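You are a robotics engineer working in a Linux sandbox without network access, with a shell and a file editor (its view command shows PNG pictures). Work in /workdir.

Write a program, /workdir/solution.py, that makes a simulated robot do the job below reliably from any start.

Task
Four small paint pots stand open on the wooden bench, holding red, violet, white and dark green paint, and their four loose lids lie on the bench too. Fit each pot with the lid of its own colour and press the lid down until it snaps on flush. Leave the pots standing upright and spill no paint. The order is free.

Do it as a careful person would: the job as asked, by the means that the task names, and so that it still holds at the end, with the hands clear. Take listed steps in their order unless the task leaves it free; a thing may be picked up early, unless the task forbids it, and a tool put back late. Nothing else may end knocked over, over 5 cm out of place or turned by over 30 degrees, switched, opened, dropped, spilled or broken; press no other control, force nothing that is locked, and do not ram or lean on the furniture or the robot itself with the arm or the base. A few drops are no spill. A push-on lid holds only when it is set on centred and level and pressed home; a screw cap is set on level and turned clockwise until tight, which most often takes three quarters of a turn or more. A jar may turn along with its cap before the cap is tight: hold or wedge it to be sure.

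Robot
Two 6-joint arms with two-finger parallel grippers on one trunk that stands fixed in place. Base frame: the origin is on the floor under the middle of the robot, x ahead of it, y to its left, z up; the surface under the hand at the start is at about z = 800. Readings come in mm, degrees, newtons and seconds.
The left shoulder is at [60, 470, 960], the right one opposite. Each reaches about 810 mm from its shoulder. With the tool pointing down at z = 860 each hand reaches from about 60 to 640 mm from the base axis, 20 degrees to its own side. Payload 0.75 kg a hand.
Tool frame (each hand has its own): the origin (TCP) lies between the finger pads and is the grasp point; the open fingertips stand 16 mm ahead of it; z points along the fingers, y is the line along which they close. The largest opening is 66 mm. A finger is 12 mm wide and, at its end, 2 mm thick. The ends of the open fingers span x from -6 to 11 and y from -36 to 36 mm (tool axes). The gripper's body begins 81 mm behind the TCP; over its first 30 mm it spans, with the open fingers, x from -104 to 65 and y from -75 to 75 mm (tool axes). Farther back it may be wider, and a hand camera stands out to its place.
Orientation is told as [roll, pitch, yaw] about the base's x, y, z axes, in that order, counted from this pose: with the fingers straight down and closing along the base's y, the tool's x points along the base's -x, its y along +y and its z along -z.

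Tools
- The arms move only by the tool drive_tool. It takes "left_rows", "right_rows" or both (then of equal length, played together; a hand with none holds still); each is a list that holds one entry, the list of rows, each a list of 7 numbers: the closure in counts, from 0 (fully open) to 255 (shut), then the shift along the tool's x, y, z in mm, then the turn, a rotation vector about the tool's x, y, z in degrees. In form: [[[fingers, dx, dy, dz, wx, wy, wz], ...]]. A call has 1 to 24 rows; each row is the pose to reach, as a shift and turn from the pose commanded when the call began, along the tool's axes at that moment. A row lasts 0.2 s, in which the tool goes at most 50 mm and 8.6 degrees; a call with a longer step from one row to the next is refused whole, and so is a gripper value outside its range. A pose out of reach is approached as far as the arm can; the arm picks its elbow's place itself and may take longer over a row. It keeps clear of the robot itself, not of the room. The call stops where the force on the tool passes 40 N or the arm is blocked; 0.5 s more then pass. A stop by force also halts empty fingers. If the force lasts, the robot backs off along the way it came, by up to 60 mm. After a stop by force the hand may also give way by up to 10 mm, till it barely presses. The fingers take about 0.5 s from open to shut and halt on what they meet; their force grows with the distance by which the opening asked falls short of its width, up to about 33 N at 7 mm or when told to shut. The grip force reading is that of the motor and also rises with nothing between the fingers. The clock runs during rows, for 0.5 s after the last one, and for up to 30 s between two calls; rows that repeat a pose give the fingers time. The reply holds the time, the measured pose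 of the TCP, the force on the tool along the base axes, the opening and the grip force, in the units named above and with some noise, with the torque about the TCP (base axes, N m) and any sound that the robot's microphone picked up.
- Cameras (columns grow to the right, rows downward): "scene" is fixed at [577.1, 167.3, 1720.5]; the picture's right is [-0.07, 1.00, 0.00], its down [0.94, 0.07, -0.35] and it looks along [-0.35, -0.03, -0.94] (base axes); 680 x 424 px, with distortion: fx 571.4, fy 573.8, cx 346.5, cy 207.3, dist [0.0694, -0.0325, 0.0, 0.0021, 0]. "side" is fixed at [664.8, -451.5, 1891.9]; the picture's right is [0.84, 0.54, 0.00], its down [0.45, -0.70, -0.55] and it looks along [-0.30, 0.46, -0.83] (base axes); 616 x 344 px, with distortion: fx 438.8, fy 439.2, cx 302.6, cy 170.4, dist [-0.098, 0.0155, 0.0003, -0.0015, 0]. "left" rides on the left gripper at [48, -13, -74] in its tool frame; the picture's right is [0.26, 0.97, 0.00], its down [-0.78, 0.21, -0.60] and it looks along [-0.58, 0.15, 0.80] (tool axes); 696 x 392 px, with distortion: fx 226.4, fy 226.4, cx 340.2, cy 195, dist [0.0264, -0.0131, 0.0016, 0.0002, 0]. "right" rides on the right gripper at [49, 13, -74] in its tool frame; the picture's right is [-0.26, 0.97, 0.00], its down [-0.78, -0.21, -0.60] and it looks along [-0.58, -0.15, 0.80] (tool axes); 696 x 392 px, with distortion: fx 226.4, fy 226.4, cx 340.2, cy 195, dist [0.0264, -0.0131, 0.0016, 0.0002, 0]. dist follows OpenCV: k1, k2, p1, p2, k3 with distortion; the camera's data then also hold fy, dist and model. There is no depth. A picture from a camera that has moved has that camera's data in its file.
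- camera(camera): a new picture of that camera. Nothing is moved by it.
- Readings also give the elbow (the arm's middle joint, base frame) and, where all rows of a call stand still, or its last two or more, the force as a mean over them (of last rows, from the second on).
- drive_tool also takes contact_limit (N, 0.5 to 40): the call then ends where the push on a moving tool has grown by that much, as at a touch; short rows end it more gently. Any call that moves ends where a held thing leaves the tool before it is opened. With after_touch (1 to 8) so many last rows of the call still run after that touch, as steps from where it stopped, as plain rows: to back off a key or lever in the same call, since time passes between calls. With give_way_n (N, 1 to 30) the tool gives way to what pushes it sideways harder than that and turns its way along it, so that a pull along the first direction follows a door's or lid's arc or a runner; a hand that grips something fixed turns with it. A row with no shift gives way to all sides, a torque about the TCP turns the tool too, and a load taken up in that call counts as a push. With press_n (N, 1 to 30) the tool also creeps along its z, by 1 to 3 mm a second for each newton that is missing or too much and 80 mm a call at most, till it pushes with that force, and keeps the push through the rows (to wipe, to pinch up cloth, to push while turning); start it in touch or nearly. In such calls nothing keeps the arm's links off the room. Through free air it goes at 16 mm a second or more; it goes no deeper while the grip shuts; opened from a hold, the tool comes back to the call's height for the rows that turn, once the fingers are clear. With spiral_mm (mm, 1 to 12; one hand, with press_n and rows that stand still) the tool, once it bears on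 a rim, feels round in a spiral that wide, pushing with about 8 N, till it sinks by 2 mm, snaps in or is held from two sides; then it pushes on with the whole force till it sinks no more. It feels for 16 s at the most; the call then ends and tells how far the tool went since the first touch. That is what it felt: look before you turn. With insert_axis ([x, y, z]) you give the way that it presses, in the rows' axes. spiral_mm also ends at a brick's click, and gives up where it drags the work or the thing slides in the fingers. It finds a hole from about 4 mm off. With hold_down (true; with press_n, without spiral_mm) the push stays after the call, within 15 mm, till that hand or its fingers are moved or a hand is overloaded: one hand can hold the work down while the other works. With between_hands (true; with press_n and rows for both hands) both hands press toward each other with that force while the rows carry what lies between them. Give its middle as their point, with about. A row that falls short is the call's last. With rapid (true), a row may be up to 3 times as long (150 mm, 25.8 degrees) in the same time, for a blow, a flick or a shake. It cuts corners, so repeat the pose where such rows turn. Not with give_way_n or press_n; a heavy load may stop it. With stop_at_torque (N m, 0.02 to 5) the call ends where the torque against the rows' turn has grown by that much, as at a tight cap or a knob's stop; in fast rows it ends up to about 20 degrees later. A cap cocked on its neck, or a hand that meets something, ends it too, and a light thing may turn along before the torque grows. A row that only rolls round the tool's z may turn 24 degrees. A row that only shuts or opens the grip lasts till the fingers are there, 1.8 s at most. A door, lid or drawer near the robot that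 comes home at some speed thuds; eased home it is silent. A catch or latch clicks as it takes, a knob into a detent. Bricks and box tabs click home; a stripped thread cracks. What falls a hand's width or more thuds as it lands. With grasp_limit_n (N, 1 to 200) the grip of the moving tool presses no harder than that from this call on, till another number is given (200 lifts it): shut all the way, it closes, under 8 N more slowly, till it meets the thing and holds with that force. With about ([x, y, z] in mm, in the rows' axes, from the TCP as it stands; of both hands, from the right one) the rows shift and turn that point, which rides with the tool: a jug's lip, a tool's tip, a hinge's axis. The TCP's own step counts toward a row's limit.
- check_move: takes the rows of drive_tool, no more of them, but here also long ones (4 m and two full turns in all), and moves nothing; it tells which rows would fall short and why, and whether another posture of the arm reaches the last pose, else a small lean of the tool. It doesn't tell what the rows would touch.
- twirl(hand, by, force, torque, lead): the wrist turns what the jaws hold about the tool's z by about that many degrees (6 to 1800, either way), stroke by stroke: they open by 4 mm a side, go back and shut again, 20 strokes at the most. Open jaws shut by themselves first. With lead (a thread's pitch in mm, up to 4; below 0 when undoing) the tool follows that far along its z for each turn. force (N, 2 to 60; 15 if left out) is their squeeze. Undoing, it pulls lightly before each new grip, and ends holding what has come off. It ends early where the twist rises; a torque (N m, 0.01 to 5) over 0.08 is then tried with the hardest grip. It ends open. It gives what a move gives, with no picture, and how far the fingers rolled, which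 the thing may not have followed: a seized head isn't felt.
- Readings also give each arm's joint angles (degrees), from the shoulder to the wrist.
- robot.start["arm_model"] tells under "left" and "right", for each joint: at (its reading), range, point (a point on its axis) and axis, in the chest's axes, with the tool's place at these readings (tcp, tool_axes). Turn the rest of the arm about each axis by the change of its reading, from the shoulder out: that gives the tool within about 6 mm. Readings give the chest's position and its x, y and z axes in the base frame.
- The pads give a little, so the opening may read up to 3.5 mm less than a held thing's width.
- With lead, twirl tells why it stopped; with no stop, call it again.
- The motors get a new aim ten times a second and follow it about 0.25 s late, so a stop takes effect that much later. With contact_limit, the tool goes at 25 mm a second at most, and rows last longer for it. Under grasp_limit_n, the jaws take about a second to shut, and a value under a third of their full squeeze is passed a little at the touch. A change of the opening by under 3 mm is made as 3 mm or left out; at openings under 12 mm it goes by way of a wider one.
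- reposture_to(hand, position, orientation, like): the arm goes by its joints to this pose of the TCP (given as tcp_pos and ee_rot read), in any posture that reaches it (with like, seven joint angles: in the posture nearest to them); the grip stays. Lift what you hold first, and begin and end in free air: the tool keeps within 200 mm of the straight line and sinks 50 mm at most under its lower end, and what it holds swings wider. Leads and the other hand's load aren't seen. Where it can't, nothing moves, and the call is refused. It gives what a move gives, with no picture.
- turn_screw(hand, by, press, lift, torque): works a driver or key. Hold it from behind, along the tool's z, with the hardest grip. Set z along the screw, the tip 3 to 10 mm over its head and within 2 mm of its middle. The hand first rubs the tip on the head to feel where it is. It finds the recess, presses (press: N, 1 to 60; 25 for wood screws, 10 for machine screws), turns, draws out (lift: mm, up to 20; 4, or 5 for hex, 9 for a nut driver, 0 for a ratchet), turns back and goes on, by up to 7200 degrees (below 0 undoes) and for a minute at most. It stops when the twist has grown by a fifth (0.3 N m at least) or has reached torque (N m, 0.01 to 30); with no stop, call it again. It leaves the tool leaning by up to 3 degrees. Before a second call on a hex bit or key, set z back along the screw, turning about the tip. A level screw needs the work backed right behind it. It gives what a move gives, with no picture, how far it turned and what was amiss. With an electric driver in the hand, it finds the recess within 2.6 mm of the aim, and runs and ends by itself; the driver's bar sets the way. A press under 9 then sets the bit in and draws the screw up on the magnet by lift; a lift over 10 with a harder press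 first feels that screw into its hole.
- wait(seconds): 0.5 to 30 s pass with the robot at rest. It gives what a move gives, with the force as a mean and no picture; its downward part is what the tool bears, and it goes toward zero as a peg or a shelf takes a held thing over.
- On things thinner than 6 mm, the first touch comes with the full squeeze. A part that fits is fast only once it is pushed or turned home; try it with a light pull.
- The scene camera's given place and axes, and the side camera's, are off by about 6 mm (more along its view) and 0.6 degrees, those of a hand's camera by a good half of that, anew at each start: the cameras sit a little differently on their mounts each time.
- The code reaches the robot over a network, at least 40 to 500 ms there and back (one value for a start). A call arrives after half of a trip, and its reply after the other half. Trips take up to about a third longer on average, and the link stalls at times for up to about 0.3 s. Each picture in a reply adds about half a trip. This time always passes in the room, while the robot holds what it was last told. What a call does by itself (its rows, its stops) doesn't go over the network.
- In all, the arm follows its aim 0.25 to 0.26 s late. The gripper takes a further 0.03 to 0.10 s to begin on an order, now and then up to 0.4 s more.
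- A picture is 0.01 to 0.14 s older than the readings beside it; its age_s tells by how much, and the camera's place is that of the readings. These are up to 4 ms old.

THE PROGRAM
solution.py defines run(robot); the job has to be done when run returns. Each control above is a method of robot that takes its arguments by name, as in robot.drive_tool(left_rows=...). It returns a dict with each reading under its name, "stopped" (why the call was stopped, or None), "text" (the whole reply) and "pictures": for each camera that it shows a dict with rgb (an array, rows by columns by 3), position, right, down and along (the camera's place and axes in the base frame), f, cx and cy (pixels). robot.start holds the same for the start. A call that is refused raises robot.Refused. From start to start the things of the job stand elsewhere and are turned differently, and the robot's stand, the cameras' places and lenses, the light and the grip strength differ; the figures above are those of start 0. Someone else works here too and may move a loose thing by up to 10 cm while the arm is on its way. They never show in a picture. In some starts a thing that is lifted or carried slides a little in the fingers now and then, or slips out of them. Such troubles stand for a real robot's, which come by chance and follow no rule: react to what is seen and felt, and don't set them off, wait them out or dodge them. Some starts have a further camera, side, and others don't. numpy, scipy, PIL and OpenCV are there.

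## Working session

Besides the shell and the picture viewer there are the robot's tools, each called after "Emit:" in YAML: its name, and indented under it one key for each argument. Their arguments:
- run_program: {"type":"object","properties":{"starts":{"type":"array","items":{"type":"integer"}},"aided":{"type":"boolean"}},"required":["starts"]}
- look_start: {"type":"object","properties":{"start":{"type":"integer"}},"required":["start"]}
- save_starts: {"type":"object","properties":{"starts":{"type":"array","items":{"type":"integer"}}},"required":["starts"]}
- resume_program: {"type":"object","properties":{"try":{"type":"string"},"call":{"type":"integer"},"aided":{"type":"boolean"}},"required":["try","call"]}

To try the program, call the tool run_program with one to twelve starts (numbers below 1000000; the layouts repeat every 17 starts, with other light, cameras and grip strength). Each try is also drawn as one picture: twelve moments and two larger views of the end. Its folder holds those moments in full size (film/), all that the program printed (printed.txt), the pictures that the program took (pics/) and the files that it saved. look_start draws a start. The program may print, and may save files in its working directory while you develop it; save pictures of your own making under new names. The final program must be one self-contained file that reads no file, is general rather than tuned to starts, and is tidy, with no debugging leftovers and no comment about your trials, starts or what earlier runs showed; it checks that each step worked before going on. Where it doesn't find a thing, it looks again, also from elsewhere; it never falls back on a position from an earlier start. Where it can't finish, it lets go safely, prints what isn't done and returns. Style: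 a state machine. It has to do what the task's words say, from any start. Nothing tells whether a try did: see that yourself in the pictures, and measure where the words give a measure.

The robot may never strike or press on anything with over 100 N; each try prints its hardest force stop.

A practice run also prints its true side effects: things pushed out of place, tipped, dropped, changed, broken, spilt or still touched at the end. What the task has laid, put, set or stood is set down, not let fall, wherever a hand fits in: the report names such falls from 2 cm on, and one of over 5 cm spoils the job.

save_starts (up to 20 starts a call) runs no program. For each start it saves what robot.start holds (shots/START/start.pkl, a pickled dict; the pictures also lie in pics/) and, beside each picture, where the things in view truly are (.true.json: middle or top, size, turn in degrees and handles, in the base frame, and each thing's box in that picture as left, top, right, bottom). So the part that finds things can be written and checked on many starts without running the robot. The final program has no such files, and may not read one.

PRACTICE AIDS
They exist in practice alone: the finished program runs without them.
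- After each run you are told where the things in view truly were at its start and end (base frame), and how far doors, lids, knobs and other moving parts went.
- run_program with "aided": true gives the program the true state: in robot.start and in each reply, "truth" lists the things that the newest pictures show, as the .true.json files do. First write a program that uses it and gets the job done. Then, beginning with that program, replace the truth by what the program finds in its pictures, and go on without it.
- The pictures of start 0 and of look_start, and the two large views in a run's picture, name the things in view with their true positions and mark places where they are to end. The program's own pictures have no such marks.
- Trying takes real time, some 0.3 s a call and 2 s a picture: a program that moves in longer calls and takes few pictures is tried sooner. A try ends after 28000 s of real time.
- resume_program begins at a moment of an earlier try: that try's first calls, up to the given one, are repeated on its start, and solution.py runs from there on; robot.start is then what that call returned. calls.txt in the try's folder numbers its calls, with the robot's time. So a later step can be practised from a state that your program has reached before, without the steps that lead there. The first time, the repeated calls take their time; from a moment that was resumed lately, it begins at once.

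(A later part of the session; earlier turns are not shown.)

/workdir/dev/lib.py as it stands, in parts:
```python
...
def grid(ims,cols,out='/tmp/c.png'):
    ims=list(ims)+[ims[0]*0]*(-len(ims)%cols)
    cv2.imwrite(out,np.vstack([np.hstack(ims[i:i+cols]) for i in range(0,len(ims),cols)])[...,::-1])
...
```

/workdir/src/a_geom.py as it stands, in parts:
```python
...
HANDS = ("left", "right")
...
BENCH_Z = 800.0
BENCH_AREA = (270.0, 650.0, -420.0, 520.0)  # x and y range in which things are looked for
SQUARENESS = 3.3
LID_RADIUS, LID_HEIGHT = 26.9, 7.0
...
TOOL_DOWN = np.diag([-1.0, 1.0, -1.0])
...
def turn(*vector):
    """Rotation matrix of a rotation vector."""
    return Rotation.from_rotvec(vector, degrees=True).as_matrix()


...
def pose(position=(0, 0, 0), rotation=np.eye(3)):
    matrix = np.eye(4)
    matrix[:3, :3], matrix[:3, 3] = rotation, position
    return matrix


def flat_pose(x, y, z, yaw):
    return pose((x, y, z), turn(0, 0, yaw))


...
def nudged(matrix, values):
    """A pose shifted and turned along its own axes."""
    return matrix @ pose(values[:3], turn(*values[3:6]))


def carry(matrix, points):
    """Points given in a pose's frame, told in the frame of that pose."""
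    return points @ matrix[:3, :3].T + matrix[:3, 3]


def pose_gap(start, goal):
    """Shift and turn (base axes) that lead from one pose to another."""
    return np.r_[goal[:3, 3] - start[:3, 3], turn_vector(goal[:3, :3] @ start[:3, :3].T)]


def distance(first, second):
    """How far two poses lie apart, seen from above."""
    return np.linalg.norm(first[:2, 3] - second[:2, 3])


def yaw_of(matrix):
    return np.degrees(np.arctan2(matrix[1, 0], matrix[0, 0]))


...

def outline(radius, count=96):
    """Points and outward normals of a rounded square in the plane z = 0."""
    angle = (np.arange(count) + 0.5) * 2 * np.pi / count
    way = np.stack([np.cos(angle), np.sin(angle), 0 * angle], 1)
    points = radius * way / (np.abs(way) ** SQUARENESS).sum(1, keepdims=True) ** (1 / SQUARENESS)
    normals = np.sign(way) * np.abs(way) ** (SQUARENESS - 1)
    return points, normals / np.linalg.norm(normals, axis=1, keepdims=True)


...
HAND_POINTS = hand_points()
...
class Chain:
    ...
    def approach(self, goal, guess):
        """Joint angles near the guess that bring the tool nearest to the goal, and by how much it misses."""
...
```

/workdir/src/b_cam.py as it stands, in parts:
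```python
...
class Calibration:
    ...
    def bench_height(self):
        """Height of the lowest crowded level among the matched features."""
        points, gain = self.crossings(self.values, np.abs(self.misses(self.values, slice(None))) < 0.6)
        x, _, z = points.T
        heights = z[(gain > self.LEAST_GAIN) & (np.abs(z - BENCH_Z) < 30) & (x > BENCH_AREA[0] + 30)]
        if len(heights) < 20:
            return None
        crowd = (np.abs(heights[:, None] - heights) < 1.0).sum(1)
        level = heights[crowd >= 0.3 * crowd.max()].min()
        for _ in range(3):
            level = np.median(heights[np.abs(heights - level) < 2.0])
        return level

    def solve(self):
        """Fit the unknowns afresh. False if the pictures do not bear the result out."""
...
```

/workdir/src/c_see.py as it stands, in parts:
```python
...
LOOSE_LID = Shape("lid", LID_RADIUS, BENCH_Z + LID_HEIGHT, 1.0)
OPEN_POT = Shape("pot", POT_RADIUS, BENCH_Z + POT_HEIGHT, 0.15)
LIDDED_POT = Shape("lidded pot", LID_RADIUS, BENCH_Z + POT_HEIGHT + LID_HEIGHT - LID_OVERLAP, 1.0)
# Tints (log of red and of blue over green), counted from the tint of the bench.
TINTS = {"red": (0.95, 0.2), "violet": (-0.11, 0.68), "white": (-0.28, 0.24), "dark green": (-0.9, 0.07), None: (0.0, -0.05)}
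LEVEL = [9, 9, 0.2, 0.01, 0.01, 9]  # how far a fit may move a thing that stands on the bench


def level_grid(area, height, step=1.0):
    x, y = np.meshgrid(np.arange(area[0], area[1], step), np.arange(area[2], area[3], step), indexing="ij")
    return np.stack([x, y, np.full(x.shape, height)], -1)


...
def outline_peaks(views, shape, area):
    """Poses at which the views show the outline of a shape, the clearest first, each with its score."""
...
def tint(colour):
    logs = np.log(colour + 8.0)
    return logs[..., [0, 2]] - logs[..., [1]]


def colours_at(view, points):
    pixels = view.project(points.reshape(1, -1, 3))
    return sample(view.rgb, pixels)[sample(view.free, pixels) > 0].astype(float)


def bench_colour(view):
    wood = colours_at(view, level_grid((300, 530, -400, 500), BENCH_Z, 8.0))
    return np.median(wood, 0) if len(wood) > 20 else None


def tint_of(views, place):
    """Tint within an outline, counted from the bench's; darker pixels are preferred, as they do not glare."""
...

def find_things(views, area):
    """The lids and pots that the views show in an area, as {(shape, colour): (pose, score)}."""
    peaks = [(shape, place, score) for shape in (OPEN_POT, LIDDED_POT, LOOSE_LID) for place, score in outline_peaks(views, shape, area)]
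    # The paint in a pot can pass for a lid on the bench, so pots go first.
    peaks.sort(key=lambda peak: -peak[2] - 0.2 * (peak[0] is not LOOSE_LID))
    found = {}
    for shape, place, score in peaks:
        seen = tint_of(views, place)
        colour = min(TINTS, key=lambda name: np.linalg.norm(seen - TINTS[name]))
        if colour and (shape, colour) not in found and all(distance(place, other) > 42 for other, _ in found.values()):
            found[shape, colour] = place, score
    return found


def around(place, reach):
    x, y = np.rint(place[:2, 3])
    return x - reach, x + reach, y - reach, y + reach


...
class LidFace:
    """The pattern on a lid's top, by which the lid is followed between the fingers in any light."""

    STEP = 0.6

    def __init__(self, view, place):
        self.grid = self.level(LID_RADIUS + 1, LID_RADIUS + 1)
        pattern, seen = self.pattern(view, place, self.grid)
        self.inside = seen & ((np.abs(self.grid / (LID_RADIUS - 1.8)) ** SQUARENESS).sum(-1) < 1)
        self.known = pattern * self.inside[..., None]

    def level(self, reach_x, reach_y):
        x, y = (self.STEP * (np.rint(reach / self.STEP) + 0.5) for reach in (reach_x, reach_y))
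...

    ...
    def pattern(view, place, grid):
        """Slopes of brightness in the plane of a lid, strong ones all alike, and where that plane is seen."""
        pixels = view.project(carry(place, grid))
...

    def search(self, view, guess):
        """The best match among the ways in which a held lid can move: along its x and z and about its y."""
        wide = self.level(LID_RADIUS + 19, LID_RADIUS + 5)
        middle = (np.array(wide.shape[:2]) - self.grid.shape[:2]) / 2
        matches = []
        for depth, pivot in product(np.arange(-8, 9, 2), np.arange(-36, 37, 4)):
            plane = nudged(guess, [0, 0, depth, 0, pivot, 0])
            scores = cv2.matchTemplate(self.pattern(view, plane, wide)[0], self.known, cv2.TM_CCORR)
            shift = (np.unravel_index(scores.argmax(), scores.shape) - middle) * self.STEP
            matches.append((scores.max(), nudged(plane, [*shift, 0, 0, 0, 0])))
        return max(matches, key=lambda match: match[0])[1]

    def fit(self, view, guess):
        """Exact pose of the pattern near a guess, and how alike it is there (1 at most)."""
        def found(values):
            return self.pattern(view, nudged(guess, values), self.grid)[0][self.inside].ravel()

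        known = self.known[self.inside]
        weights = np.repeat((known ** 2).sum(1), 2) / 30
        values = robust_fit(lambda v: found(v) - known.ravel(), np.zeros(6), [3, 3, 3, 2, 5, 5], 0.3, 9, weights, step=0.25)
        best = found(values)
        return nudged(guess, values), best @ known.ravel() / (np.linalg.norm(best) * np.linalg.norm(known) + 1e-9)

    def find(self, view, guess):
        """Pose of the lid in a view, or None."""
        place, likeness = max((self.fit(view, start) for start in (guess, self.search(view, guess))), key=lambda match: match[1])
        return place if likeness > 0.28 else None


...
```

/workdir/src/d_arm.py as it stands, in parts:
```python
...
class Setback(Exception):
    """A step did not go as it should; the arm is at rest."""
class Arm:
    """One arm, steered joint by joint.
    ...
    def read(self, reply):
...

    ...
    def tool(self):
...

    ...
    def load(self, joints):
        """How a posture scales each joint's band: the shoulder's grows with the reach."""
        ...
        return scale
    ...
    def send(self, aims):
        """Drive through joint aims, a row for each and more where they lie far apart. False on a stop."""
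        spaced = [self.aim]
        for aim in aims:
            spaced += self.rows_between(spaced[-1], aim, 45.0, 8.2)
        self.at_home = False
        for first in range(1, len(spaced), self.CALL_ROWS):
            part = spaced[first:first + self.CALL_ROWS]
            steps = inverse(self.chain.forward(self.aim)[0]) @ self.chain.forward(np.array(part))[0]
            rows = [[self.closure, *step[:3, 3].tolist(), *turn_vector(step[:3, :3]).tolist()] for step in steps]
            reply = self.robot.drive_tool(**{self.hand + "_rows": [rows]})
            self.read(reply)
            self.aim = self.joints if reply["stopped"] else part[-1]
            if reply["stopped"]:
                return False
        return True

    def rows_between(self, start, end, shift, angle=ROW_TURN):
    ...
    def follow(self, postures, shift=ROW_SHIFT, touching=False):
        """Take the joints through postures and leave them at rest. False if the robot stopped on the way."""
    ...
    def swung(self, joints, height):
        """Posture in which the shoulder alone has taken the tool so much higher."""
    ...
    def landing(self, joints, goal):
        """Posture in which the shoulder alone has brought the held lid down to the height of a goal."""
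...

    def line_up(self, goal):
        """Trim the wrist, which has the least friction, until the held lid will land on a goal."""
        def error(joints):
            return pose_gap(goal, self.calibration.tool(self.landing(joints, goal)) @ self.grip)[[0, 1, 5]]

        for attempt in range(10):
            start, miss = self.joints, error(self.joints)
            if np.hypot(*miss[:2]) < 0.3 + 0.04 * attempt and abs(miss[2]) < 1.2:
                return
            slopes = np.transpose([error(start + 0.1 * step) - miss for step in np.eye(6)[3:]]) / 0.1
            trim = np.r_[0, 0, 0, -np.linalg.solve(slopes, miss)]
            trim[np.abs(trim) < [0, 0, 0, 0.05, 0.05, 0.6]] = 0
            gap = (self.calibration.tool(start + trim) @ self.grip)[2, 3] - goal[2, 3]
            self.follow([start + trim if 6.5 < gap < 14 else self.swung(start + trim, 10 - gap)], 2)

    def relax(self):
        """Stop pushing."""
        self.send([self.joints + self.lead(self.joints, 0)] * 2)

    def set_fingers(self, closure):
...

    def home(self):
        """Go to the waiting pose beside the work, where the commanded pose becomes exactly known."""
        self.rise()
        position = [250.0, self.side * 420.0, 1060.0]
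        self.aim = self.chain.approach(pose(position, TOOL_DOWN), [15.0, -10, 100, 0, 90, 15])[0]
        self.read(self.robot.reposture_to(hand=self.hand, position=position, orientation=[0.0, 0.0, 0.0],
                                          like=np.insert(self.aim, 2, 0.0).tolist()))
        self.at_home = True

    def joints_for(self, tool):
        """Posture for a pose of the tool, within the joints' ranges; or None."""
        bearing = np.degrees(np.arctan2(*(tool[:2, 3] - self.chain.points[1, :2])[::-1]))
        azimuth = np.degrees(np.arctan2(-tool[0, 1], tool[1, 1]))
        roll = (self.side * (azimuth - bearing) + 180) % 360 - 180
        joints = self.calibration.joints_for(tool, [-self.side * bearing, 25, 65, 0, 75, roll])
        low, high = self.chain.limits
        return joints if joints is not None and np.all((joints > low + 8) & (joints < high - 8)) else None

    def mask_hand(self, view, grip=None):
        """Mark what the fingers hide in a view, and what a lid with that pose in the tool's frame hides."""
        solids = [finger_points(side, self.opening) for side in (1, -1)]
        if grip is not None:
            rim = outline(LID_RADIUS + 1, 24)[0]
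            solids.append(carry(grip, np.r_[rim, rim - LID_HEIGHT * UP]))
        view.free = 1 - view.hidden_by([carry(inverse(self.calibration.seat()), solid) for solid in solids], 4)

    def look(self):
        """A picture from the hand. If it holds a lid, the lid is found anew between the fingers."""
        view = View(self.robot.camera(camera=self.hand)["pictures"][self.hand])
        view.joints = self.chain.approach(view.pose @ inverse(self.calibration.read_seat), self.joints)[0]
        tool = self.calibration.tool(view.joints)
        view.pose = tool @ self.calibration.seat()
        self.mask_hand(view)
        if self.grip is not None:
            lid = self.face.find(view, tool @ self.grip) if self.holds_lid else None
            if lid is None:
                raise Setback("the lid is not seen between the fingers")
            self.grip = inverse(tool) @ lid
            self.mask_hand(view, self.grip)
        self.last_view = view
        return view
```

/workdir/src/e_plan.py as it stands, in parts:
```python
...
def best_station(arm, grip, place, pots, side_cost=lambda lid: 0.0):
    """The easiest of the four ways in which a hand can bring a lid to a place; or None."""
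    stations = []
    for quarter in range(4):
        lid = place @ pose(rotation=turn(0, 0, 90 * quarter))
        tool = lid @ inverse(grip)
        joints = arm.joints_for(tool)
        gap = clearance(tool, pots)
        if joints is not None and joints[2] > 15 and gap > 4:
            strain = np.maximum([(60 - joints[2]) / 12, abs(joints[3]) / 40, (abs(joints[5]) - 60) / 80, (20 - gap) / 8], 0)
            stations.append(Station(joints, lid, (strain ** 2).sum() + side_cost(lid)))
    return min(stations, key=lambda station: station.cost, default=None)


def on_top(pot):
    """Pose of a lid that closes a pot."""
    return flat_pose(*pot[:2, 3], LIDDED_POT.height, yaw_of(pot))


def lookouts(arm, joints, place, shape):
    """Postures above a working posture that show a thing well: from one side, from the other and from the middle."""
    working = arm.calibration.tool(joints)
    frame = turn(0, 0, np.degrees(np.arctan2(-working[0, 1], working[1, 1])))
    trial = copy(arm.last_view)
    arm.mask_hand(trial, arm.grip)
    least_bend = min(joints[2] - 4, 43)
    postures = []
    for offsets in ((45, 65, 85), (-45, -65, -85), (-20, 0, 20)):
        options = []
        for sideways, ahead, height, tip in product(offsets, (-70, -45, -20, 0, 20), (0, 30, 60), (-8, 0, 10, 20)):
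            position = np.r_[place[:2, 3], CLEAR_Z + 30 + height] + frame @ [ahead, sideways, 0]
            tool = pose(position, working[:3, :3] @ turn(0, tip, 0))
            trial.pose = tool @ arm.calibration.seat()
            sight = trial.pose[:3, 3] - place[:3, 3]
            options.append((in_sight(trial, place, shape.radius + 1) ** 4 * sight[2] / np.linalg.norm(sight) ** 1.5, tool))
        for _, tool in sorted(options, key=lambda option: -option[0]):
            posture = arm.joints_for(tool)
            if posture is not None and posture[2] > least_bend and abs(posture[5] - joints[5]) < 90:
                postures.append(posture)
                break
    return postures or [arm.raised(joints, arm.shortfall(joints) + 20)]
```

```bash
cd /workdir && python3 - <<'E'
def sub(f,a,b):
    s=open(f).read(); assert s.count(a)==1,(f,a,s.count(a)); open(f,'w').write(s.replace(a,b))
def between(f,a,b,new):
    s=open(f).read(); i=s.index(a); j=s.index(b,i) if b else len(s); open(f,'w').write(s[:i]+new+s[j:])
f='src/a_geom.py'
sub(f,'BENCH_AREA = (270.0, 650.0, -420.0, 520.0)','BENCH_AREA = (230.0, 650.0, -520.0, 560.0)')
sub(f,'''def carry(matrix''','''def quarters(matrix):
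    """A pose turned about its own z in the four ways that leave a square as it is."""
    return [nudged(matrix, [0, 0, 0, 0, 0, angle]) for angle in (0, 90, 180, 270)]


def carry(matrix''')
sub('src/b_cam.py','(x > BENCH_AREA[0] + 30)','(x > BENCH_AREA[0] + 70)')
f='src/c_see.py'
sub(f,''', None: (0.0, -0.05)}
LEVEL = [9, 9, 0.2, 0.01, 0.01, 9]  # how far a fit may move a thing that stands on the bench
''','''}
WOOD_TINT = 0.2  # bare wood stays within this

# How far a fit may shift and turn a thing that stands on the bench, and one that may lie on something else.
LEVEL = [9, 9, 0.2, 0.01, 0.01, 9]
ASKEW = [9, 9, 4, 6, 6, 9]


@dataclass
class Sighting:
    shape: Shape
    colour: str  # None for a tint that is none of the paints
    place: np.ndarray
    score: float
''')
between(f,'def find_things(','def around','''def find_things(views, area):
    """The lids and pots that the views show in an area."""
    peaks = [(shape, place, score) for shape in (OPEN_POT, LIDDED_POT, LOOSE_LID) for place, score in outline_peaks(views, shape, area)]
    # The paint in a pot can pass for a lid on the bench, so pots go first.
    peaks.sort(key=lambda peak: -peak[2] - 0.2 * (peak[0] is not LOOSE_LID))
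    found = []
    for shape, place, score in peaks:
        seen = tint_of(views, place)
        if np.linalg.norm(seen) > WOOD_TINT and all(distance(place, other.place) > 42 for other in found):
            colour = min(TINTS, key=lambda name: np.linalg.norm(seen - TINTS[name]))
            found.append(Sighting(shape, colour if np.linalg.norm(seen - TINTS[colour]) < np.linalg.norm(seen) else None, place, score))
    return found


''')
between(f,'    def search(self, view, guess):','    def fit(self','''    def search(self, view, planes, reach_x, reach_y):
        """The best match within some reach of any of the given poses, in their planes."""
        wide = self.level(LID_RADIUS + 1 + reach_x, LID_RADIUS + 1 + reach_y)
        middle = (np.array(wide.shape[:2]) - self.grid.shape[:2]) / 2
        matches = []
        for plane in planes:
            scores = cv2.matchTemplate(self.pattern(view, plane, wide)[0], self.known, cv2.TM_CCORR)
            shift = (np.unravel_index(scores.argmax(), scores.shape) - middle) * self.STEP
            matches.append((scores.max(), nudged(plane, [*shift, 0, 0, 0, 0])))
        return max(matches, key=lambda match: match[0])[1]

''')
between(f,'    def find(self, view, guess):',None,'''    def best_of(self, view, guesses):
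        place, likeness = max((self.fit(view, guess) for guess in guesses), key=lambda match: match[1])
        return place if likeness > self.LEAST_LIKENESS else None

    def find_held(self, view, guess):
        """Pose of a lid between the fingers, where it can slide along its x and z and tip about its y; or None."""
        planes = [nudged(guess, [0, 0, depth, 0, tip, 0]) for depth, tip in product(range(-8, 9, 2), range(-36, 37, 4))]
        return self.best_of(view, [guess, self.search(view, planes, 18, 4)])

    def find_turned(self, view, guess, reach):
        """Pose of a lid within some reach of a guess and in any of its quarter turns; or None."""
        steps = list(product(np.linspace(-reach, reach, 7) * 0.7, (-6, 0, 6)))
        return self.best_of(view, [self.search(view, [nudged(turned, [0, 0, depth, 0, 0, yaw]) for depth, yaw in steps], reach, reach)
                                   for turned in quarters(guess)])


def clutter(views, points):
    """The share of some points on the bench that is not bare wood; all of it if they are not seen."""
    shares = []
    for view in views:
        seen, wood = colours_at(view, points), bench_colour(view)
        if len(seen) > 0.7 * points[..., 0].size and wood is not None:
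            shares.append(np.mean(np.linalg.norm(tint(seen) - tint(wood), axis=1) > WOOD_TINT))
    return np.median(shares) if shares else 1.0
''')
sub(f,'''    STEP = 0.6
''','''    STEP, LEAST_LIKENESS = 0.6, 0.33
''')
f='src/d_arm.py'
sub(f,'self.face.find(view, tool @ self.grip) if self.holds_lid else None','self.face.find_held(view, tool @ self.grip)')
sub(f,'''            if reply["stopped"]:
                return False
        return True
''','''            if self.grip is not None and not self.holds_lid:
                raise Setback("the lid has slipped out of the fingers")
            if reply["stopped"]:
                return False
        return True
''')
between(f,'    def line_up(self, goal):','    def relax','''    def line_up(self, goal):
        """Trim the wrist, which has the least friction, until the held lid will land on a goal just below it."""
        def error(joints):
            return pose_gap(goal, self.calibration.tool(self.landing(joints, goal)) @ self.grip)[[0, 1, 5]]

        for attempt in range(8):
            start, miss = self.joints, error(self.joints)
            if np.hypot(*miss[:2]) < 0.3 + 0.04 * attempt and abs(miss[2]) < 1.2:
                return
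            slopes = np.transpose([error(start + 0.1 * step) - miss for step in np.eye(6)[3:]]) / 0.1
            trim = np.r_[0, 0, 0, -np.linalg.solve(slopes, miss)]
            trim[np.abs(trim) < [0, 0, 0, 0.05, 0.05, 0.6]] = 0
            gap = (self.calibration.tool(start + trim) @ self.grip)[2, 3] - goal[2, 3]
            self.follow([start + trim if 3.5 < gap < 11 else self.swung(start + trim, 7 - gap)], 2)

''')
sub(f,'''    def home(self):''','''    def let_go(self):
        self.grip = None
        self.set_fingers(0)

    def home(self):''')
between(f,'    def joints_for(self, tool):','    def mask_hand','''    def joints_for(self, tool, guess=None):
        """Posture for a pose of the tool, within the joints' ranges; or None."""
        if guess is None:
            bearing = np.degrees(np.arctan2(*(tool[:2, 3] - self.chain.points[1, :2])[::-1]))
            guess = [-self.side * bearing, 25, 65, 0, 75, (self.side * (azimuth_of(tool) - bearing) + 180) % 360 - 180]
        joints = self.calibration.joints_for(tool, guess)
        low, high = self.chain.limits
        return joints if joints is not None and np.all((joints > low + 8) & (joints < high - 8)) else None

''')
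sub('src/a_geom.py','''def outline(radius''','''def azimuth_of(tool):
    return np.degrees(np.arctan2(-tool[0, 1], tool[1, 1]))


def outline(radius''')
f='src/e_plan.py'
sub(f,'np.degrees(np.arctan2(-working[0, 1], working[1, 1]))','azimuth_of(working)')
sub(f,'''    for quarter in range(4):
        lid = place @ pose(rotation=turn(0, 0, 90 * quarter))
''','''    for lid in quarters(place):
''')
sub(f,'''def on_top(pot):''','''def tip_spots(lid):
    """The places beside a lid where the open fingertips come down."""
    return carry(lid, np.concatenate([level_grid((-10, 11, side * 34 - 5, side * 34 + 6), -4.0, 1.5) for side in (1, -1)]))


def levelled(place):
    return flat_pose(*place[:3, 3], yaw_of(place))


def on_top(pot):''')
E
cd dev; python3 - <<'E'
from lib import *
st=pickle.load(open('/workdir/shots/0/start.pkl','rb'))
class R: start=st
A=[Arm(R,h) for h in HANDS]
for a in A:
  for x in (300,340):
    for roll in (0,90,180,270):
        T=pose((x,a.side*15,975),turn(-a.side*90,0,0)@TOOL_DOWN@turn(0,0,roll))
        for g in ([45,0,100,120,55,0],[45,0,100,-120,55,0]):
            j,m=a.chain.approach(T,g); print(a.hand,x,roll,'z',T[:3,2].round(),'x',T[:3,0].round(),j.round(),round(m,2),carry(T,HAND_POINTS)[:,2].min().round())
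E
```

```text
left 300 0 z [ 0. -1. -0.] x [-1.  0.  0.] [ 47.  22. 121. 130.  64. -63.] 0.0 897.0
left 300 0 z [ 0. -1. -0.] x [-1.  0.  0.] [  47.   22.  121. -230.   64.  -63.] 0.0 897.0
left 300 90 z [ 0. -1. -0.] x [-0.  0. -1.] [  47.   22.  121.  130.   64. -153.] 0.0 909.0
left 300 90 z [ 0. -1. -0.] x [-0.  0. -1.] [ 47.  22. 121. -50. -64.  27.] 0.0 909.0
left 300 180 z [ 0. -1. -0.] x [ 1.  0. -0.] [ 47.  22. 121. 130.  64. 117.] 0.0 897.0
left 300 180 z [ 0. -1. -0.] x [ 1.  0. -0.] [  47.   22.  121. -230.   64.  117.] 0.0 897.0
left 300 270 z [ 0. -1. -0.] x [ 0. -0.  1.] [ 47.  22. 121. 130.  64.  27.] 0.0 871.0
left 300 270 z [ 0. -1. -0.] x [ 0. -0.  1.] [  47.   22.  121. -230.   64.   27.] 0.0 871.0
left 340 0 z [ 0. -1. -0.] x [-1.  0.  0.] [ 42.  26. 114. 125.  64. -58.] 0.0 897.0
left 340 0 z [ 0. -1. -0.] x [-1.  0.  0.] [  42.   26.  114. -235.   64.  -58.] 0.0 897.0
left 340 90 z [ 0. -1. -0.] x [-0.  0. -1.] [  42.   26.  114.  125.   64. -148.] 0.0 909.0
left 340 90 z [ 0. -1. -0.] x [-0.  0. -1.] [ 42.  26. 114. -55. -64.  32.] 0.0 909.0
left 340 180 z [ 0. -1. -0.] x [ 1.  0. -0.] [ 42.  26. 114. 125.  64. 122.] 0.0 897.0
left 340 180 z [ 0. -1. -0.] x [ 1.  0. -0.] [  42.   26.  114. -235.   64.  122.] 0.0 897.0
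left 340 270 z [ 0. -1. -0.] x [ 0. -0.  1.] [ 42.  26. 114. 125.  64.  32.] 0.0 871.0
left 340 270 z [ 0. -1. -0.] x [ 0. -0.  1.] [  42.   26.  114. -235.   64.   32.] 0.0 871.0
right 300 0 z [ 0.  1. -0.] x [-1.  0.  0.] [ 47.  23. 121. 130.  64. -63.] 0.0 897.0
right 300 0 z [ 0.  1. -0.] x [-1.  0.  0.] [  47.   23.  121. -230.   64.  -63.] 0.0 897.0
right 300 90 z [ 0.  1. -0.] x [-0.  0.  1.] [ 47.  22. 121. 130.  64.  27.] 0.0 871.0
right 300 90 z [ 0.  1. -0.] x [-0.  0.  1.] [  47.   22.  121. -230.   64.   27.] 0.0 871.0
right 300 180 z [ 0.  1. -0.] x [1. 0. 0.] [ 47.  22. 121. 130.  64. 117.] 0.0 897.0
right 300 180 z [ 0.  1. -0.] x [1. 0. 0.] [  47.   22.  121. -230.   64.  117.] 0.0 897.0
right 300 270 z [ 0.  1. -0.] x [ 0. -0. -1.] [  47.   22.  120.  130.   64. -153.] 0.0 909.0
right 300 270 z [ 0.  1. -0.] x [ 0. -0. -1.] [ 47.  22. 120. -50. -64.  27.] 0.0 909.0
right 340 0 z [ 0.  1. -0.] x [-1.  0.  0.] [ 42.  26. 114. 125.  64. -58.] 0.0 897.0
right 340 0 z [ 0.  1. -0.] x [-1.  0.  0.] [  42.   26.  114. -235.   64.  -58.] 0.0 897.0
right 340 90 z [ 0.  1. -0.] x [-0.  0.  1.] [ 42.  26. 114. 125.  64.  32.] 0.0 871.0
right 340 90 z [ 0.  1. -0.] x [-0.  0.  1.] [  42.   26.  114. -235.   64.   32.] 0.0 871.0
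right 340 180 z [ 0.  1. -0.] x [1. 0. 0.] [ 42.  26. 114. 125.  64. 122.] 0.0 897.0
right 340 180 z [ 0.  1. -0.] x [1. 0. 0.] [  42.   26.  114. -235.   64.  122.] 0.0 897.0
right 340 270 z [ 0.  1. -0.] x [ 0. -0. -1.] [  42.   26.  114.  125.   64. -148.] 0.0 909.0
right 340 270 z [ 0.  1. -0.] x [ 0. -0. -1.] [ 42.  26. 114. -55. -64.  32.] 0.0 909.0
```

```bash
cd /workdir; ls; ls src dev; wc -l src/*.py; cat src/a_geom.py src/b_cam.py
```

```text
dev
pics
runs
shots
solution.py
src
start0
dev:
ba.py
ba2.py
ba3.py
ba4.py
ba5.py
ba6.py
base.py
cal1.py
cal2.py
crop1.py
e1.py
e10.py
e11.py
e12.py
e13.py
e14.py
e2.py
e3.py
e4.py
e5.py
e6.py
e7.py
e8.py
e9.py
kin.py
lay.pkl
lib.py
mk.sh
mkcal.py
mont.py
t1.py
t10.py
t11.py
t12.py
t13.py
t14.py
t15.py
t16.py
t17.py
t18.py
t19.py
t2.py
t20.py
t3.py
t4.py
t5.py
t6.py
t7.py
t8.py
t9.py
vis0.py
wrap.py

src:
a_geom.py
b_cam.py
c_see.py
d_arm.py
e_plan.py
f_job.py
  197 src/a_geom.py
  186 src/b_cam.py
  242 src/c_see.py
  235 src/d_arm.py
   92 src/e_plan.py
  256 src/f_job.py
 1208 total
"""Fit four paint pots with their own lids and press each lid home.

Lengths are in mm, angles in degrees, forces in N; a pose is a 4 x 4 matrix in the base frame.
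"""
from collections import Counter
from copy import copy
from dataclasses import dataclass
from itertools import product

import cv2
import numpy as np
from scipy import ndimage
from scipy.spatial.transform import Rotation

COLOURS = ("red", "violet", "white", "dark green")
HANDS = ("left", "right")

# The bench and the things on it. Pots and lids are rounded squares (superellipses).
BENCH_Z = 800.0
BENCH_AREA = (230.0, 650.0, -520.0, 560.0)  # x and y range in which things are looked for
SQUARENESS = 3.3
LID_RADIUS, LID_HEIGHT = 26.9, 7.0
POT_RADIUS, POT_HEIGHT = 24.4, 59.6
LID_OVERLAP = 3.6  # how far a closed lid reaches down over the rim

# The gripper, in the tool's frame.
TIP_Z = 16.0
FULL_OPENING = 66.0
FINGER = ((16, -5, 7, 3), (0, -9, 11, 10), (-20, -16, 17, 19), (-45, -24, 24, 27), (-62, -28, 28, 30))  # z, x from, x to, thickness
BODY = (((-25, 25), (-78, 78), (-110, -70)), ((35, 66), (-32, 32), (-100, -55)), ((-104, -25), (-28, 28), (-125, -75)))

UP = np.array([0.0, 0.0, 1.0])
TOOL_DOWN = np.diag([-1.0, 1.0, -1.0])


# ---------------------------------------------------------------- geometry

def turn(*vector):
    """Rotation matrix of a rotation vector."""
    return Rotation.from_rotvec(vector, degrees=True).as_matrix()


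def turn_vector(matrix):
    return Rotation.from_matrix(matrix).as_rotvec(degrees=True)


def pose(position=(0, 0, 0), rotation=np.eye(3)):
    matrix = np.eye(4)
    matrix[:3, :3], matrix[:3, 3] = rotation, position
    return matrix


def flat_pose(x, y, z, yaw):
    return pose((x, y, z), turn(0, 0, yaw))


def shifted(matrix, shift):
    return pose(shift) @ matrix


def inverse(matrix):
    return np.linalg.inv(matrix)


def nudged(matrix, values):
    """A pose shifted and turned along its own axes."""
    return matrix @ pose(values[:3], turn(*values[3:6]))


def quarters(matrix):
    """A pose turned about its own z in the four ways that leave a square as it is."""
    return [nudged(matrix, [0, 0, 0, 0, 0, angle]) for angle in (0, 90, 180, 270)]


def carry(matrix, points):
    """Points given in a pose's frame, told in the frame of that pose."""
    return points @ matrix[:3, :3].T + matrix[:3, 3]


def pose_gap(start, goal):
    """Shift and turn (base axes) that lead from one pose to another."""
    return np.r_[goal[:3, 3] - start[:3, 3], turn_vector(goal[:3, :3] @ start[:3, :3].T)]


def distance(first, second):
    """How far two poses lie apart, seen from above."""
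    return np.linalg.norm(first[:2, 3] - second[:2, 3])


def yaw_of(matrix):
    return np.degrees(np.arctan2(matrix[1, 0], matrix[0, 0]))


def tilt_of(matrix):
    return np.degrees(np.arccos(np.clip(matrix[2, 2], -1, 1)))


def square_angle(angle):
    """An angle reduced to -45..45: a square looks the same every quarter turn."""
    return (angle + 45) % 90 - 45


def attitude(azimuth, lean):
    """Tool rotation: fingers down, leaning about their closing line towards the azimuth."""
    return turn(0, 0, azimuth) @ turn(0, -lean, 0) @ TOOL_DOWN


def azimuth_of(tool):
    return np.degrees(np.arctan2(-tool[0, 1], tool[1, 1]))


def outline(radius, count=96):
    """Points and outward normals of a rounded square in the plane z = 0."""
    angle = (np.arange(count) + 0.5) * 2 * np.pi / count
    way = np.stack([np.cos(angle), np.sin(angle), 0 * angle], 1)
    points = radius * way / (np.abs(way) ** SQUARENESS).sum(1, keepdims=True) ** (1 / SQUARENESS)
    normals = np.sign(way) * np.abs(way) ** (SQUARENESS - 1)
    return points, normals / np.linalg.norm(normals, axis=1, keepdims=True)


def finger_points(side, opening):
    """Corners of one finger (side 1 or -1) in the tool's frame."""
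    return np.array([(x, side * (opening / 2 + y), z)
                     for z, x0, x1, thickness in FINGER for x in (x0, x1) for y in (0, thickness)], float)


def hand_points():
    """Points all over the open gripper, in the tool's frame."""
    boxes = [point for box in BODY for point in product(*(np.linspace(low, high, 2 + (high - low) // 15) for low, high in box))]
    return np.vstack([boxes, finger_points(1, FULL_OPENING), finger_points(-1, FULL_OPENING)])


HAND_POINTS = hand_points()


def robust_fit(residuals, start, spread, scale, rounds, weights=1.0, step=1e-3):
    """Gauss-Newton fit with Cauchy weights and a prior of the given spread about zero."""
    values = np.array(start, float)
    spread = np.asarray(spread, float)
    for _ in range(rounds):
        now = residuals(values)
        slopes = np.stack([residuals(values + way) - residuals(values - way) for way in np.eye(len(values)) * step], 1) / (2 * step)
        weighted = slopes * (weights / (scale ** 2 + now ** 2))[:, None]
        values -= np.linalg.solve(weighted.T @ slopes + np.diag(spread ** -2), weighted.T @ now + values / spread ** 2)
    return values


# ---------------------------------------------------------------- kinematics

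class Chain:
    """The six moving joints of an arm: base, shoulder, elbow, forearm roll, wrist pitch, wrist roll."""

    MOVING = [0, 1, 3, 4, 5, 6]

    def __init__(self, start, hand):
        model = start["arm_model"][hand]
        chest = pose(start["chest position"], np.transpose(start["chest axes"]))
        axes = np.array(model["axis"])[self.MOVING] @ chest[:3, :3].T
        self.axes = axes / np.linalg.norm(axes, axis=1, keepdims=True)
        self.points = carry(chest, np.array(model["point"])[self.MOVING])
        self.origin = np.array(model["at"])[self.MOVING]
        self.limits = np.array(model["range"])[self.MOVING].T
        tool = chest @ pose(model["tcp"], np.transpose(model["tool_axes"]))
        self.tool = pose(tool[:3, 3], turn(*turn_vector(tool[:3, :3])))
        self.skews = [np.cross(np.eye(3), axis) for axis in self.axes]

    def forward(self, joints):
        """Tool pose and Jacobian (per degree) for one set of joint angles or a stack of them."""
        angles = np.radians(np.asarray(joints) - self.origin)
        frame = np.broadcast_to(np.eye(4), angles.shape[:-1] + (4, 4))
        axes, points = [], []
        for k, skew in enumerate(self.skews):
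            axes.append(frame[..., :3, :3] @ self.axes[k])
            points.append(frame[..., :3, :3] @ self.points[k] + frame[..., :3, 3])
            angle = angles[..., k, None, None]
            link = np.zeros(frame.shape)
            link[..., :3, :3] = np.eye(3) + np.sin(angle) * skew + (1 - np.cos(angle)) * (skew @ skew)
            link[..., :3, 3] = self.points[k] - link[..., :3, :3] @ self.points[k]
            link[..., 3, 3] = 1
            frame = frame @ link
        tool = frame @ self.tool
        axes = np.stack(axes, -2)
        levers = np.cross(axes, tool[..., None, :3, 3] - np.stack(points, -2)) * np.pi / 180
        return tool, np.concatenate([levers, axes], -1).swapaxes(-1, -2)

    def approach(self, goal, guess):
        """Joint angles near the guess that bring the tool nearest to the goal, and by how much it misses."""
        joints = np.array(guess, float)
        for _ in range(30):
            tool, jacobian = self.forward(joints)
            gap = pose_gap(tool, goal)
            miss = np.abs(gap).max()
            if miss < 1e-3:
                break
            step = np.linalg.solve(jacobian.T @ jacobian + min(1e-2, 1e-2 * miss) * np.eye(6), jacobian.T @ gap)
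            joints += step * min(1.0, 25 / np.abs(step).max())
        return joints, miss


# ---------------------------------------------------------------- pictures

class View:
    """A picture with its lens and the pose of its camera."""

    def __init__(self, picture):
        self.rgb = np.ascontiguousarray(picture["rgb"], dtype=np.uint8)
        self.grey = self.rgb.astype(np.float32).mean(2)
        axes = np.transpose([picture["right"], picture["down"], picture["along"]])
        self.pose = pose(picture["position"], turn(*turn_vector(axes)))
        self.focus = np.array([picture["f"], picture.get("fy", picture["f"])])
        self.centre = np.array([picture["cx"], picture["cy"]])
        self.distortion = np.array(picture.get("dist", [0.0] * 5), float)
        self.free = np.ones(self.rgb.shape[:2], np.uint8)  # where the gripper does not block the view

    def pixels(self, local):
        """Where points given in the camera's frame appear."""
        depth = np.maximum(local[..., 2], 1.0)
        x, y = local[..., 0] / depth, local[..., 1] / depth
        r2 = np.minimum(x * x + y * y, 4.0)
        k1, k2, p1, p2, k3 = self.distortion
        gain = 1 + r2 * (k1 + r2 * (k2 + r2 * k3))
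        bent = [x * gain + 2 * p1 * x * y + p2 * (r2 + 2 * x * x), y * gain + p1 * (r2 + 2 * y * y) + 2 * p2 * x * y]
        return np.stack(bent, -1) * self.focus + self.centre

    def project(self, points):
        return self.pixels(carry(inverse(self.pose), points))

    def rays(self, pixels):
        """Unit rays through pixels, in the camera's frame."""
        lens = np.array([[self.focus[0], 0, self.centre[0]], [0, self.focus[1], self.centre[1]], [0, 0, 1]])
        flat = cv2.undistortPoints(np.reshape(pixels, (-1, 1, 2)).astype(float), lens, self.distortion).reshape(-1, 2)
        rays = np.c_[flat, np.ones(len(flat))]
        return rays / np.linalg.norm(rays, axis=1, keepdims=True)

    def hidden_by(self, solids, margin):
        """Mask of the pixels that convex solids (corner points in the camera's frame) cover."""
        mask = np.zeros(self.free.shape, np.uint8)
        for corners in solids:
            cv2.fillConvexPoly(mask, cv2.convexHull(np.rint(self.pixels(corners)).astype(np.int32)), 1)
        return cv2.dilate(mask, np.ones((2 * margin + 1,) * 2, np.uint8))


def sample(image, pixels):
    """Image values at a grid of pixel positions; zero outside the image."""
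    pixels = np.clip(pixels, -5000, 5000).astype(np.float32)
    return cv2.remap(image, pixels[..., 0], pixels[..., 1], cv2.INTER_LINEAR)


class Calibration:
    """Finds how the tool and its camera truly stand, from features that the hand's pictures share.

    The unknowns are the offset of each joint, its sag under the arm's weight, the camera's seat on the
    gripper and the height of the bench. Features on the bench must meet there; others must have rays that meet.
    """

    SPREAD = np.array([0.01, 1.5, 1.5, 3, 3, 3] + [0.01, 0.5, 0.5, 0.5, 0.5, 0.01] + [0.4] * 3 + [4] * 3 + [3.0])
    PARTNERS = 8
    MATCHES_PER_PAIR = 120
    LEAST_GAIN = 0.12

    def __init__(self, chain, seat):
        self.chain = chain
        self.read_seat = seat
        self.values = np.zeros(len(self.SPREAD))
        self.views = []
        self.pairs = np.zeros((0, 2), int)
        self.rays = np.zeros((0, 2, 3))
        self.detector = cv2.SIFT_create(1500, contrastThreshold=0.012, edgeThreshold=8)

    def joint_error(self, joints, values):
        weight_lever = self.chain.forward(joints)[1][..., 2, :] / 7
        return values[:6] + values[6:12] * weight_lever

    def tool(self, joints, values=None):
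        """True pose of the tool at joint readings, with the bench at BENCH_Z."""
        values = self.values if values is None else values
        return shifted(self.chain.forward(joints + self.joint_error(joints, values))[0], values[18] * UP)

    def joints_for(self, tool, guess):
        """Joint readings at which the tool truly has a pose, or None."""
        true_joints, miss = self.chain.approach(shifted(tool, -self.values[18] * UP), guess)
        if miss > 0.01:
            return None
        joints = true_joints
        for _ in range(3):
            joints = true_joints - self.joint_error(joints, self.values)
        return joints

    def seat(self, values=None):
        values = self.values if values is None else values
        return pose(values[15:18], turn(*values[12:15])) @ self.read_seat

    def add(self, view):
        """Match a new view with the earlier ones that stand nearest and with a few others."""
        spots, looks = self.detector.detectAndCompute(cv2.cvtColor(view.rgb, cv2.COLOR_RGB2GRAY), view.free)
        small = [k for k, spot in enumerate(spots) if spot.size < 12]
        if len(small) < 10:
            return
        view.spots = view.rays(np.array([spots[k].pt for k in small]) - 0.25)  # SIFT tells a quarter pixel too much
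        view.looks = np.sqrt(looks[small] / looks[small].sum(1, keepdims=True))
        order = np.argsort([np.linalg.norm(pose_gap(view.pose, old.pose) * [1, 1, 1, 2, 2, 2]) for old in self.views])
        picks = np.unique(np.geomspace(1, max(len(order), 1), self.PARTNERS).astype(int)) - 1
        for k in order if len(order) <= self.PARTNERS else order[picks]:
            old = self.views[k]
            likeness = view.looks @ old.looks.T
            best = likeness.argmax(1)
            second, first = np.sqrt(np.maximum(2 - 2 * np.partition(likeness, -2, 1)[:, -2:], 1e-9)).T
            moved = np.linalg.norm(view.spots - old.spots[best], axis=1) > 0.01
            good = np.flatnonzero((likeness.argmax(0)[best] == np.arange(len(best))) & (first < 0.75 * second) & moved)
            good = good[np.argsort(first[good])][:self.MATCHES_PER_PAIR]
            self.pairs = np.r_[self.pairs, np.tile([len(self.views), k], (len(good), 1))]
            self.rays = np.r_[self.rays, np.stack([view.spots[good], old.spots[best[good]]], 1)]
        self.views.append(view)

    def lines(self, values, which):
        """Origins and directions of both rays of the chosen matches."""
        cameras = (self.tool(np.array([view.joints for view in self.views]), values) @ self.seat(values))[self.pairs[which]]
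        return cameras[..., :3, 3], np.einsum("npij,npj->npi", cameras[..., :3, :3], self.rays[which])

    def misses(self, values, which):
        """By how many pixels the rays of matches pass each other."""
        origins, ways = self.lines(values, which)
        across = np.cross((origins[:, 1] - origins[:, 0])[:, None], ways)
        return (across[:, 0] * ways[:, 1]).sum(1) / np.sqrt((across ** 2).sum((1, 2)) + 1e-3) * self.views[0].focus[0]

    def crossings(self, values, which):
        """Where the rays of matches cross, and by how many pixels a millimetre of height shows there."""
        origins, ways = self.lines(values, which)
        across = np.cross(ways[:, 0], ways[:, 1])
        parallax = np.linalg.norm(across, axis=1) + 1e-9
        lengths = (np.cross(origins[:, 1] - origins[:, 0], ways[:, 1]) * across).sum(1) / parallax ** 2
        points = origins[:, 0] + ways[:, 0] * lengths[:, None]
        return points, self.views[0].focus[0] * parallax / np.maximum(lengths, 50) / np.sqrt(2)

    def fit(self, scale, with_bench=True):
        """Improve the unknowns with the matches that agree to about so many pixels."""
        meeting = np.flatnonzero(np.abs(self.misses(self.values, slice(None))) < 6 * scale)
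        points, gain = self.crossings(self.values, meeting)
        low = with_bench & (gain > self.LEAST_GAIN) & (np.abs(points[:, 2] - BENCH_Z) < 2.5)

        def residuals(values):
            heights = self.crossings(values, meeting[low])[0][:, 2] - BENCH_Z
            return np.r_[self.misses(values, meeting), heights * gain[low]]

        self.values = robust_fit(residuals, self.values, self.SPREAD, scale, rounds=3)
        for view in self.views:
            view.pose = self.tool(view.joints) @ self.seat()

    def bench_height(self):
        """Height of the lowest crowded level among the matched features."""
        points, gain = self.crossings(self.values, np.abs(self.misses(self.values, slice(None))) < 0.6)
        x, _, z = points.T
        heights = z[(gain > self.LEAST_GAIN) & (np.abs(z - BENCH_Z) < 30) & (x > BENCH_AREA[0] + 70)]
        if len(heights) < 20:
            return None
        crowd = (np.abs(heights[:, None] - heights) < 1.0).sum(1)
        level = heights[crowd >= 0.3 * crowd.max()].min()
        for _ in range(3):
            level = np.median(heights[np.abs(heights - level) < 2.0])
        return level

    def solve(self):
        """Fit the unknowns afresh. False if the pictures do not bear the result out."""
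        if len(self.pairs) < 200:
            return False
        self.values = np.zeros(len(self.SPREAD))
        for scale in (4, 2, 1, 0.4):
            self.fit(scale, with_bench=False)
        height = self.bench_height()
        if height is None:
            return False
        self.values[18] += BENCH_Z - height
        self.fit(0.3)
        return np.mean(np.abs(self.misses(self.values, slice(None))) < 0.5) > 0.4

    def improve(self, views):
        """Take in new views, but for those with the arm nearly straight, where its readings are poor."""
        for view in views:
            if view.joints[2] > 33:
                self.add(view)
        self.fit(0.3)
        for view in views:
            view.pose = self.tool(view.joints) @ self.seat()
```

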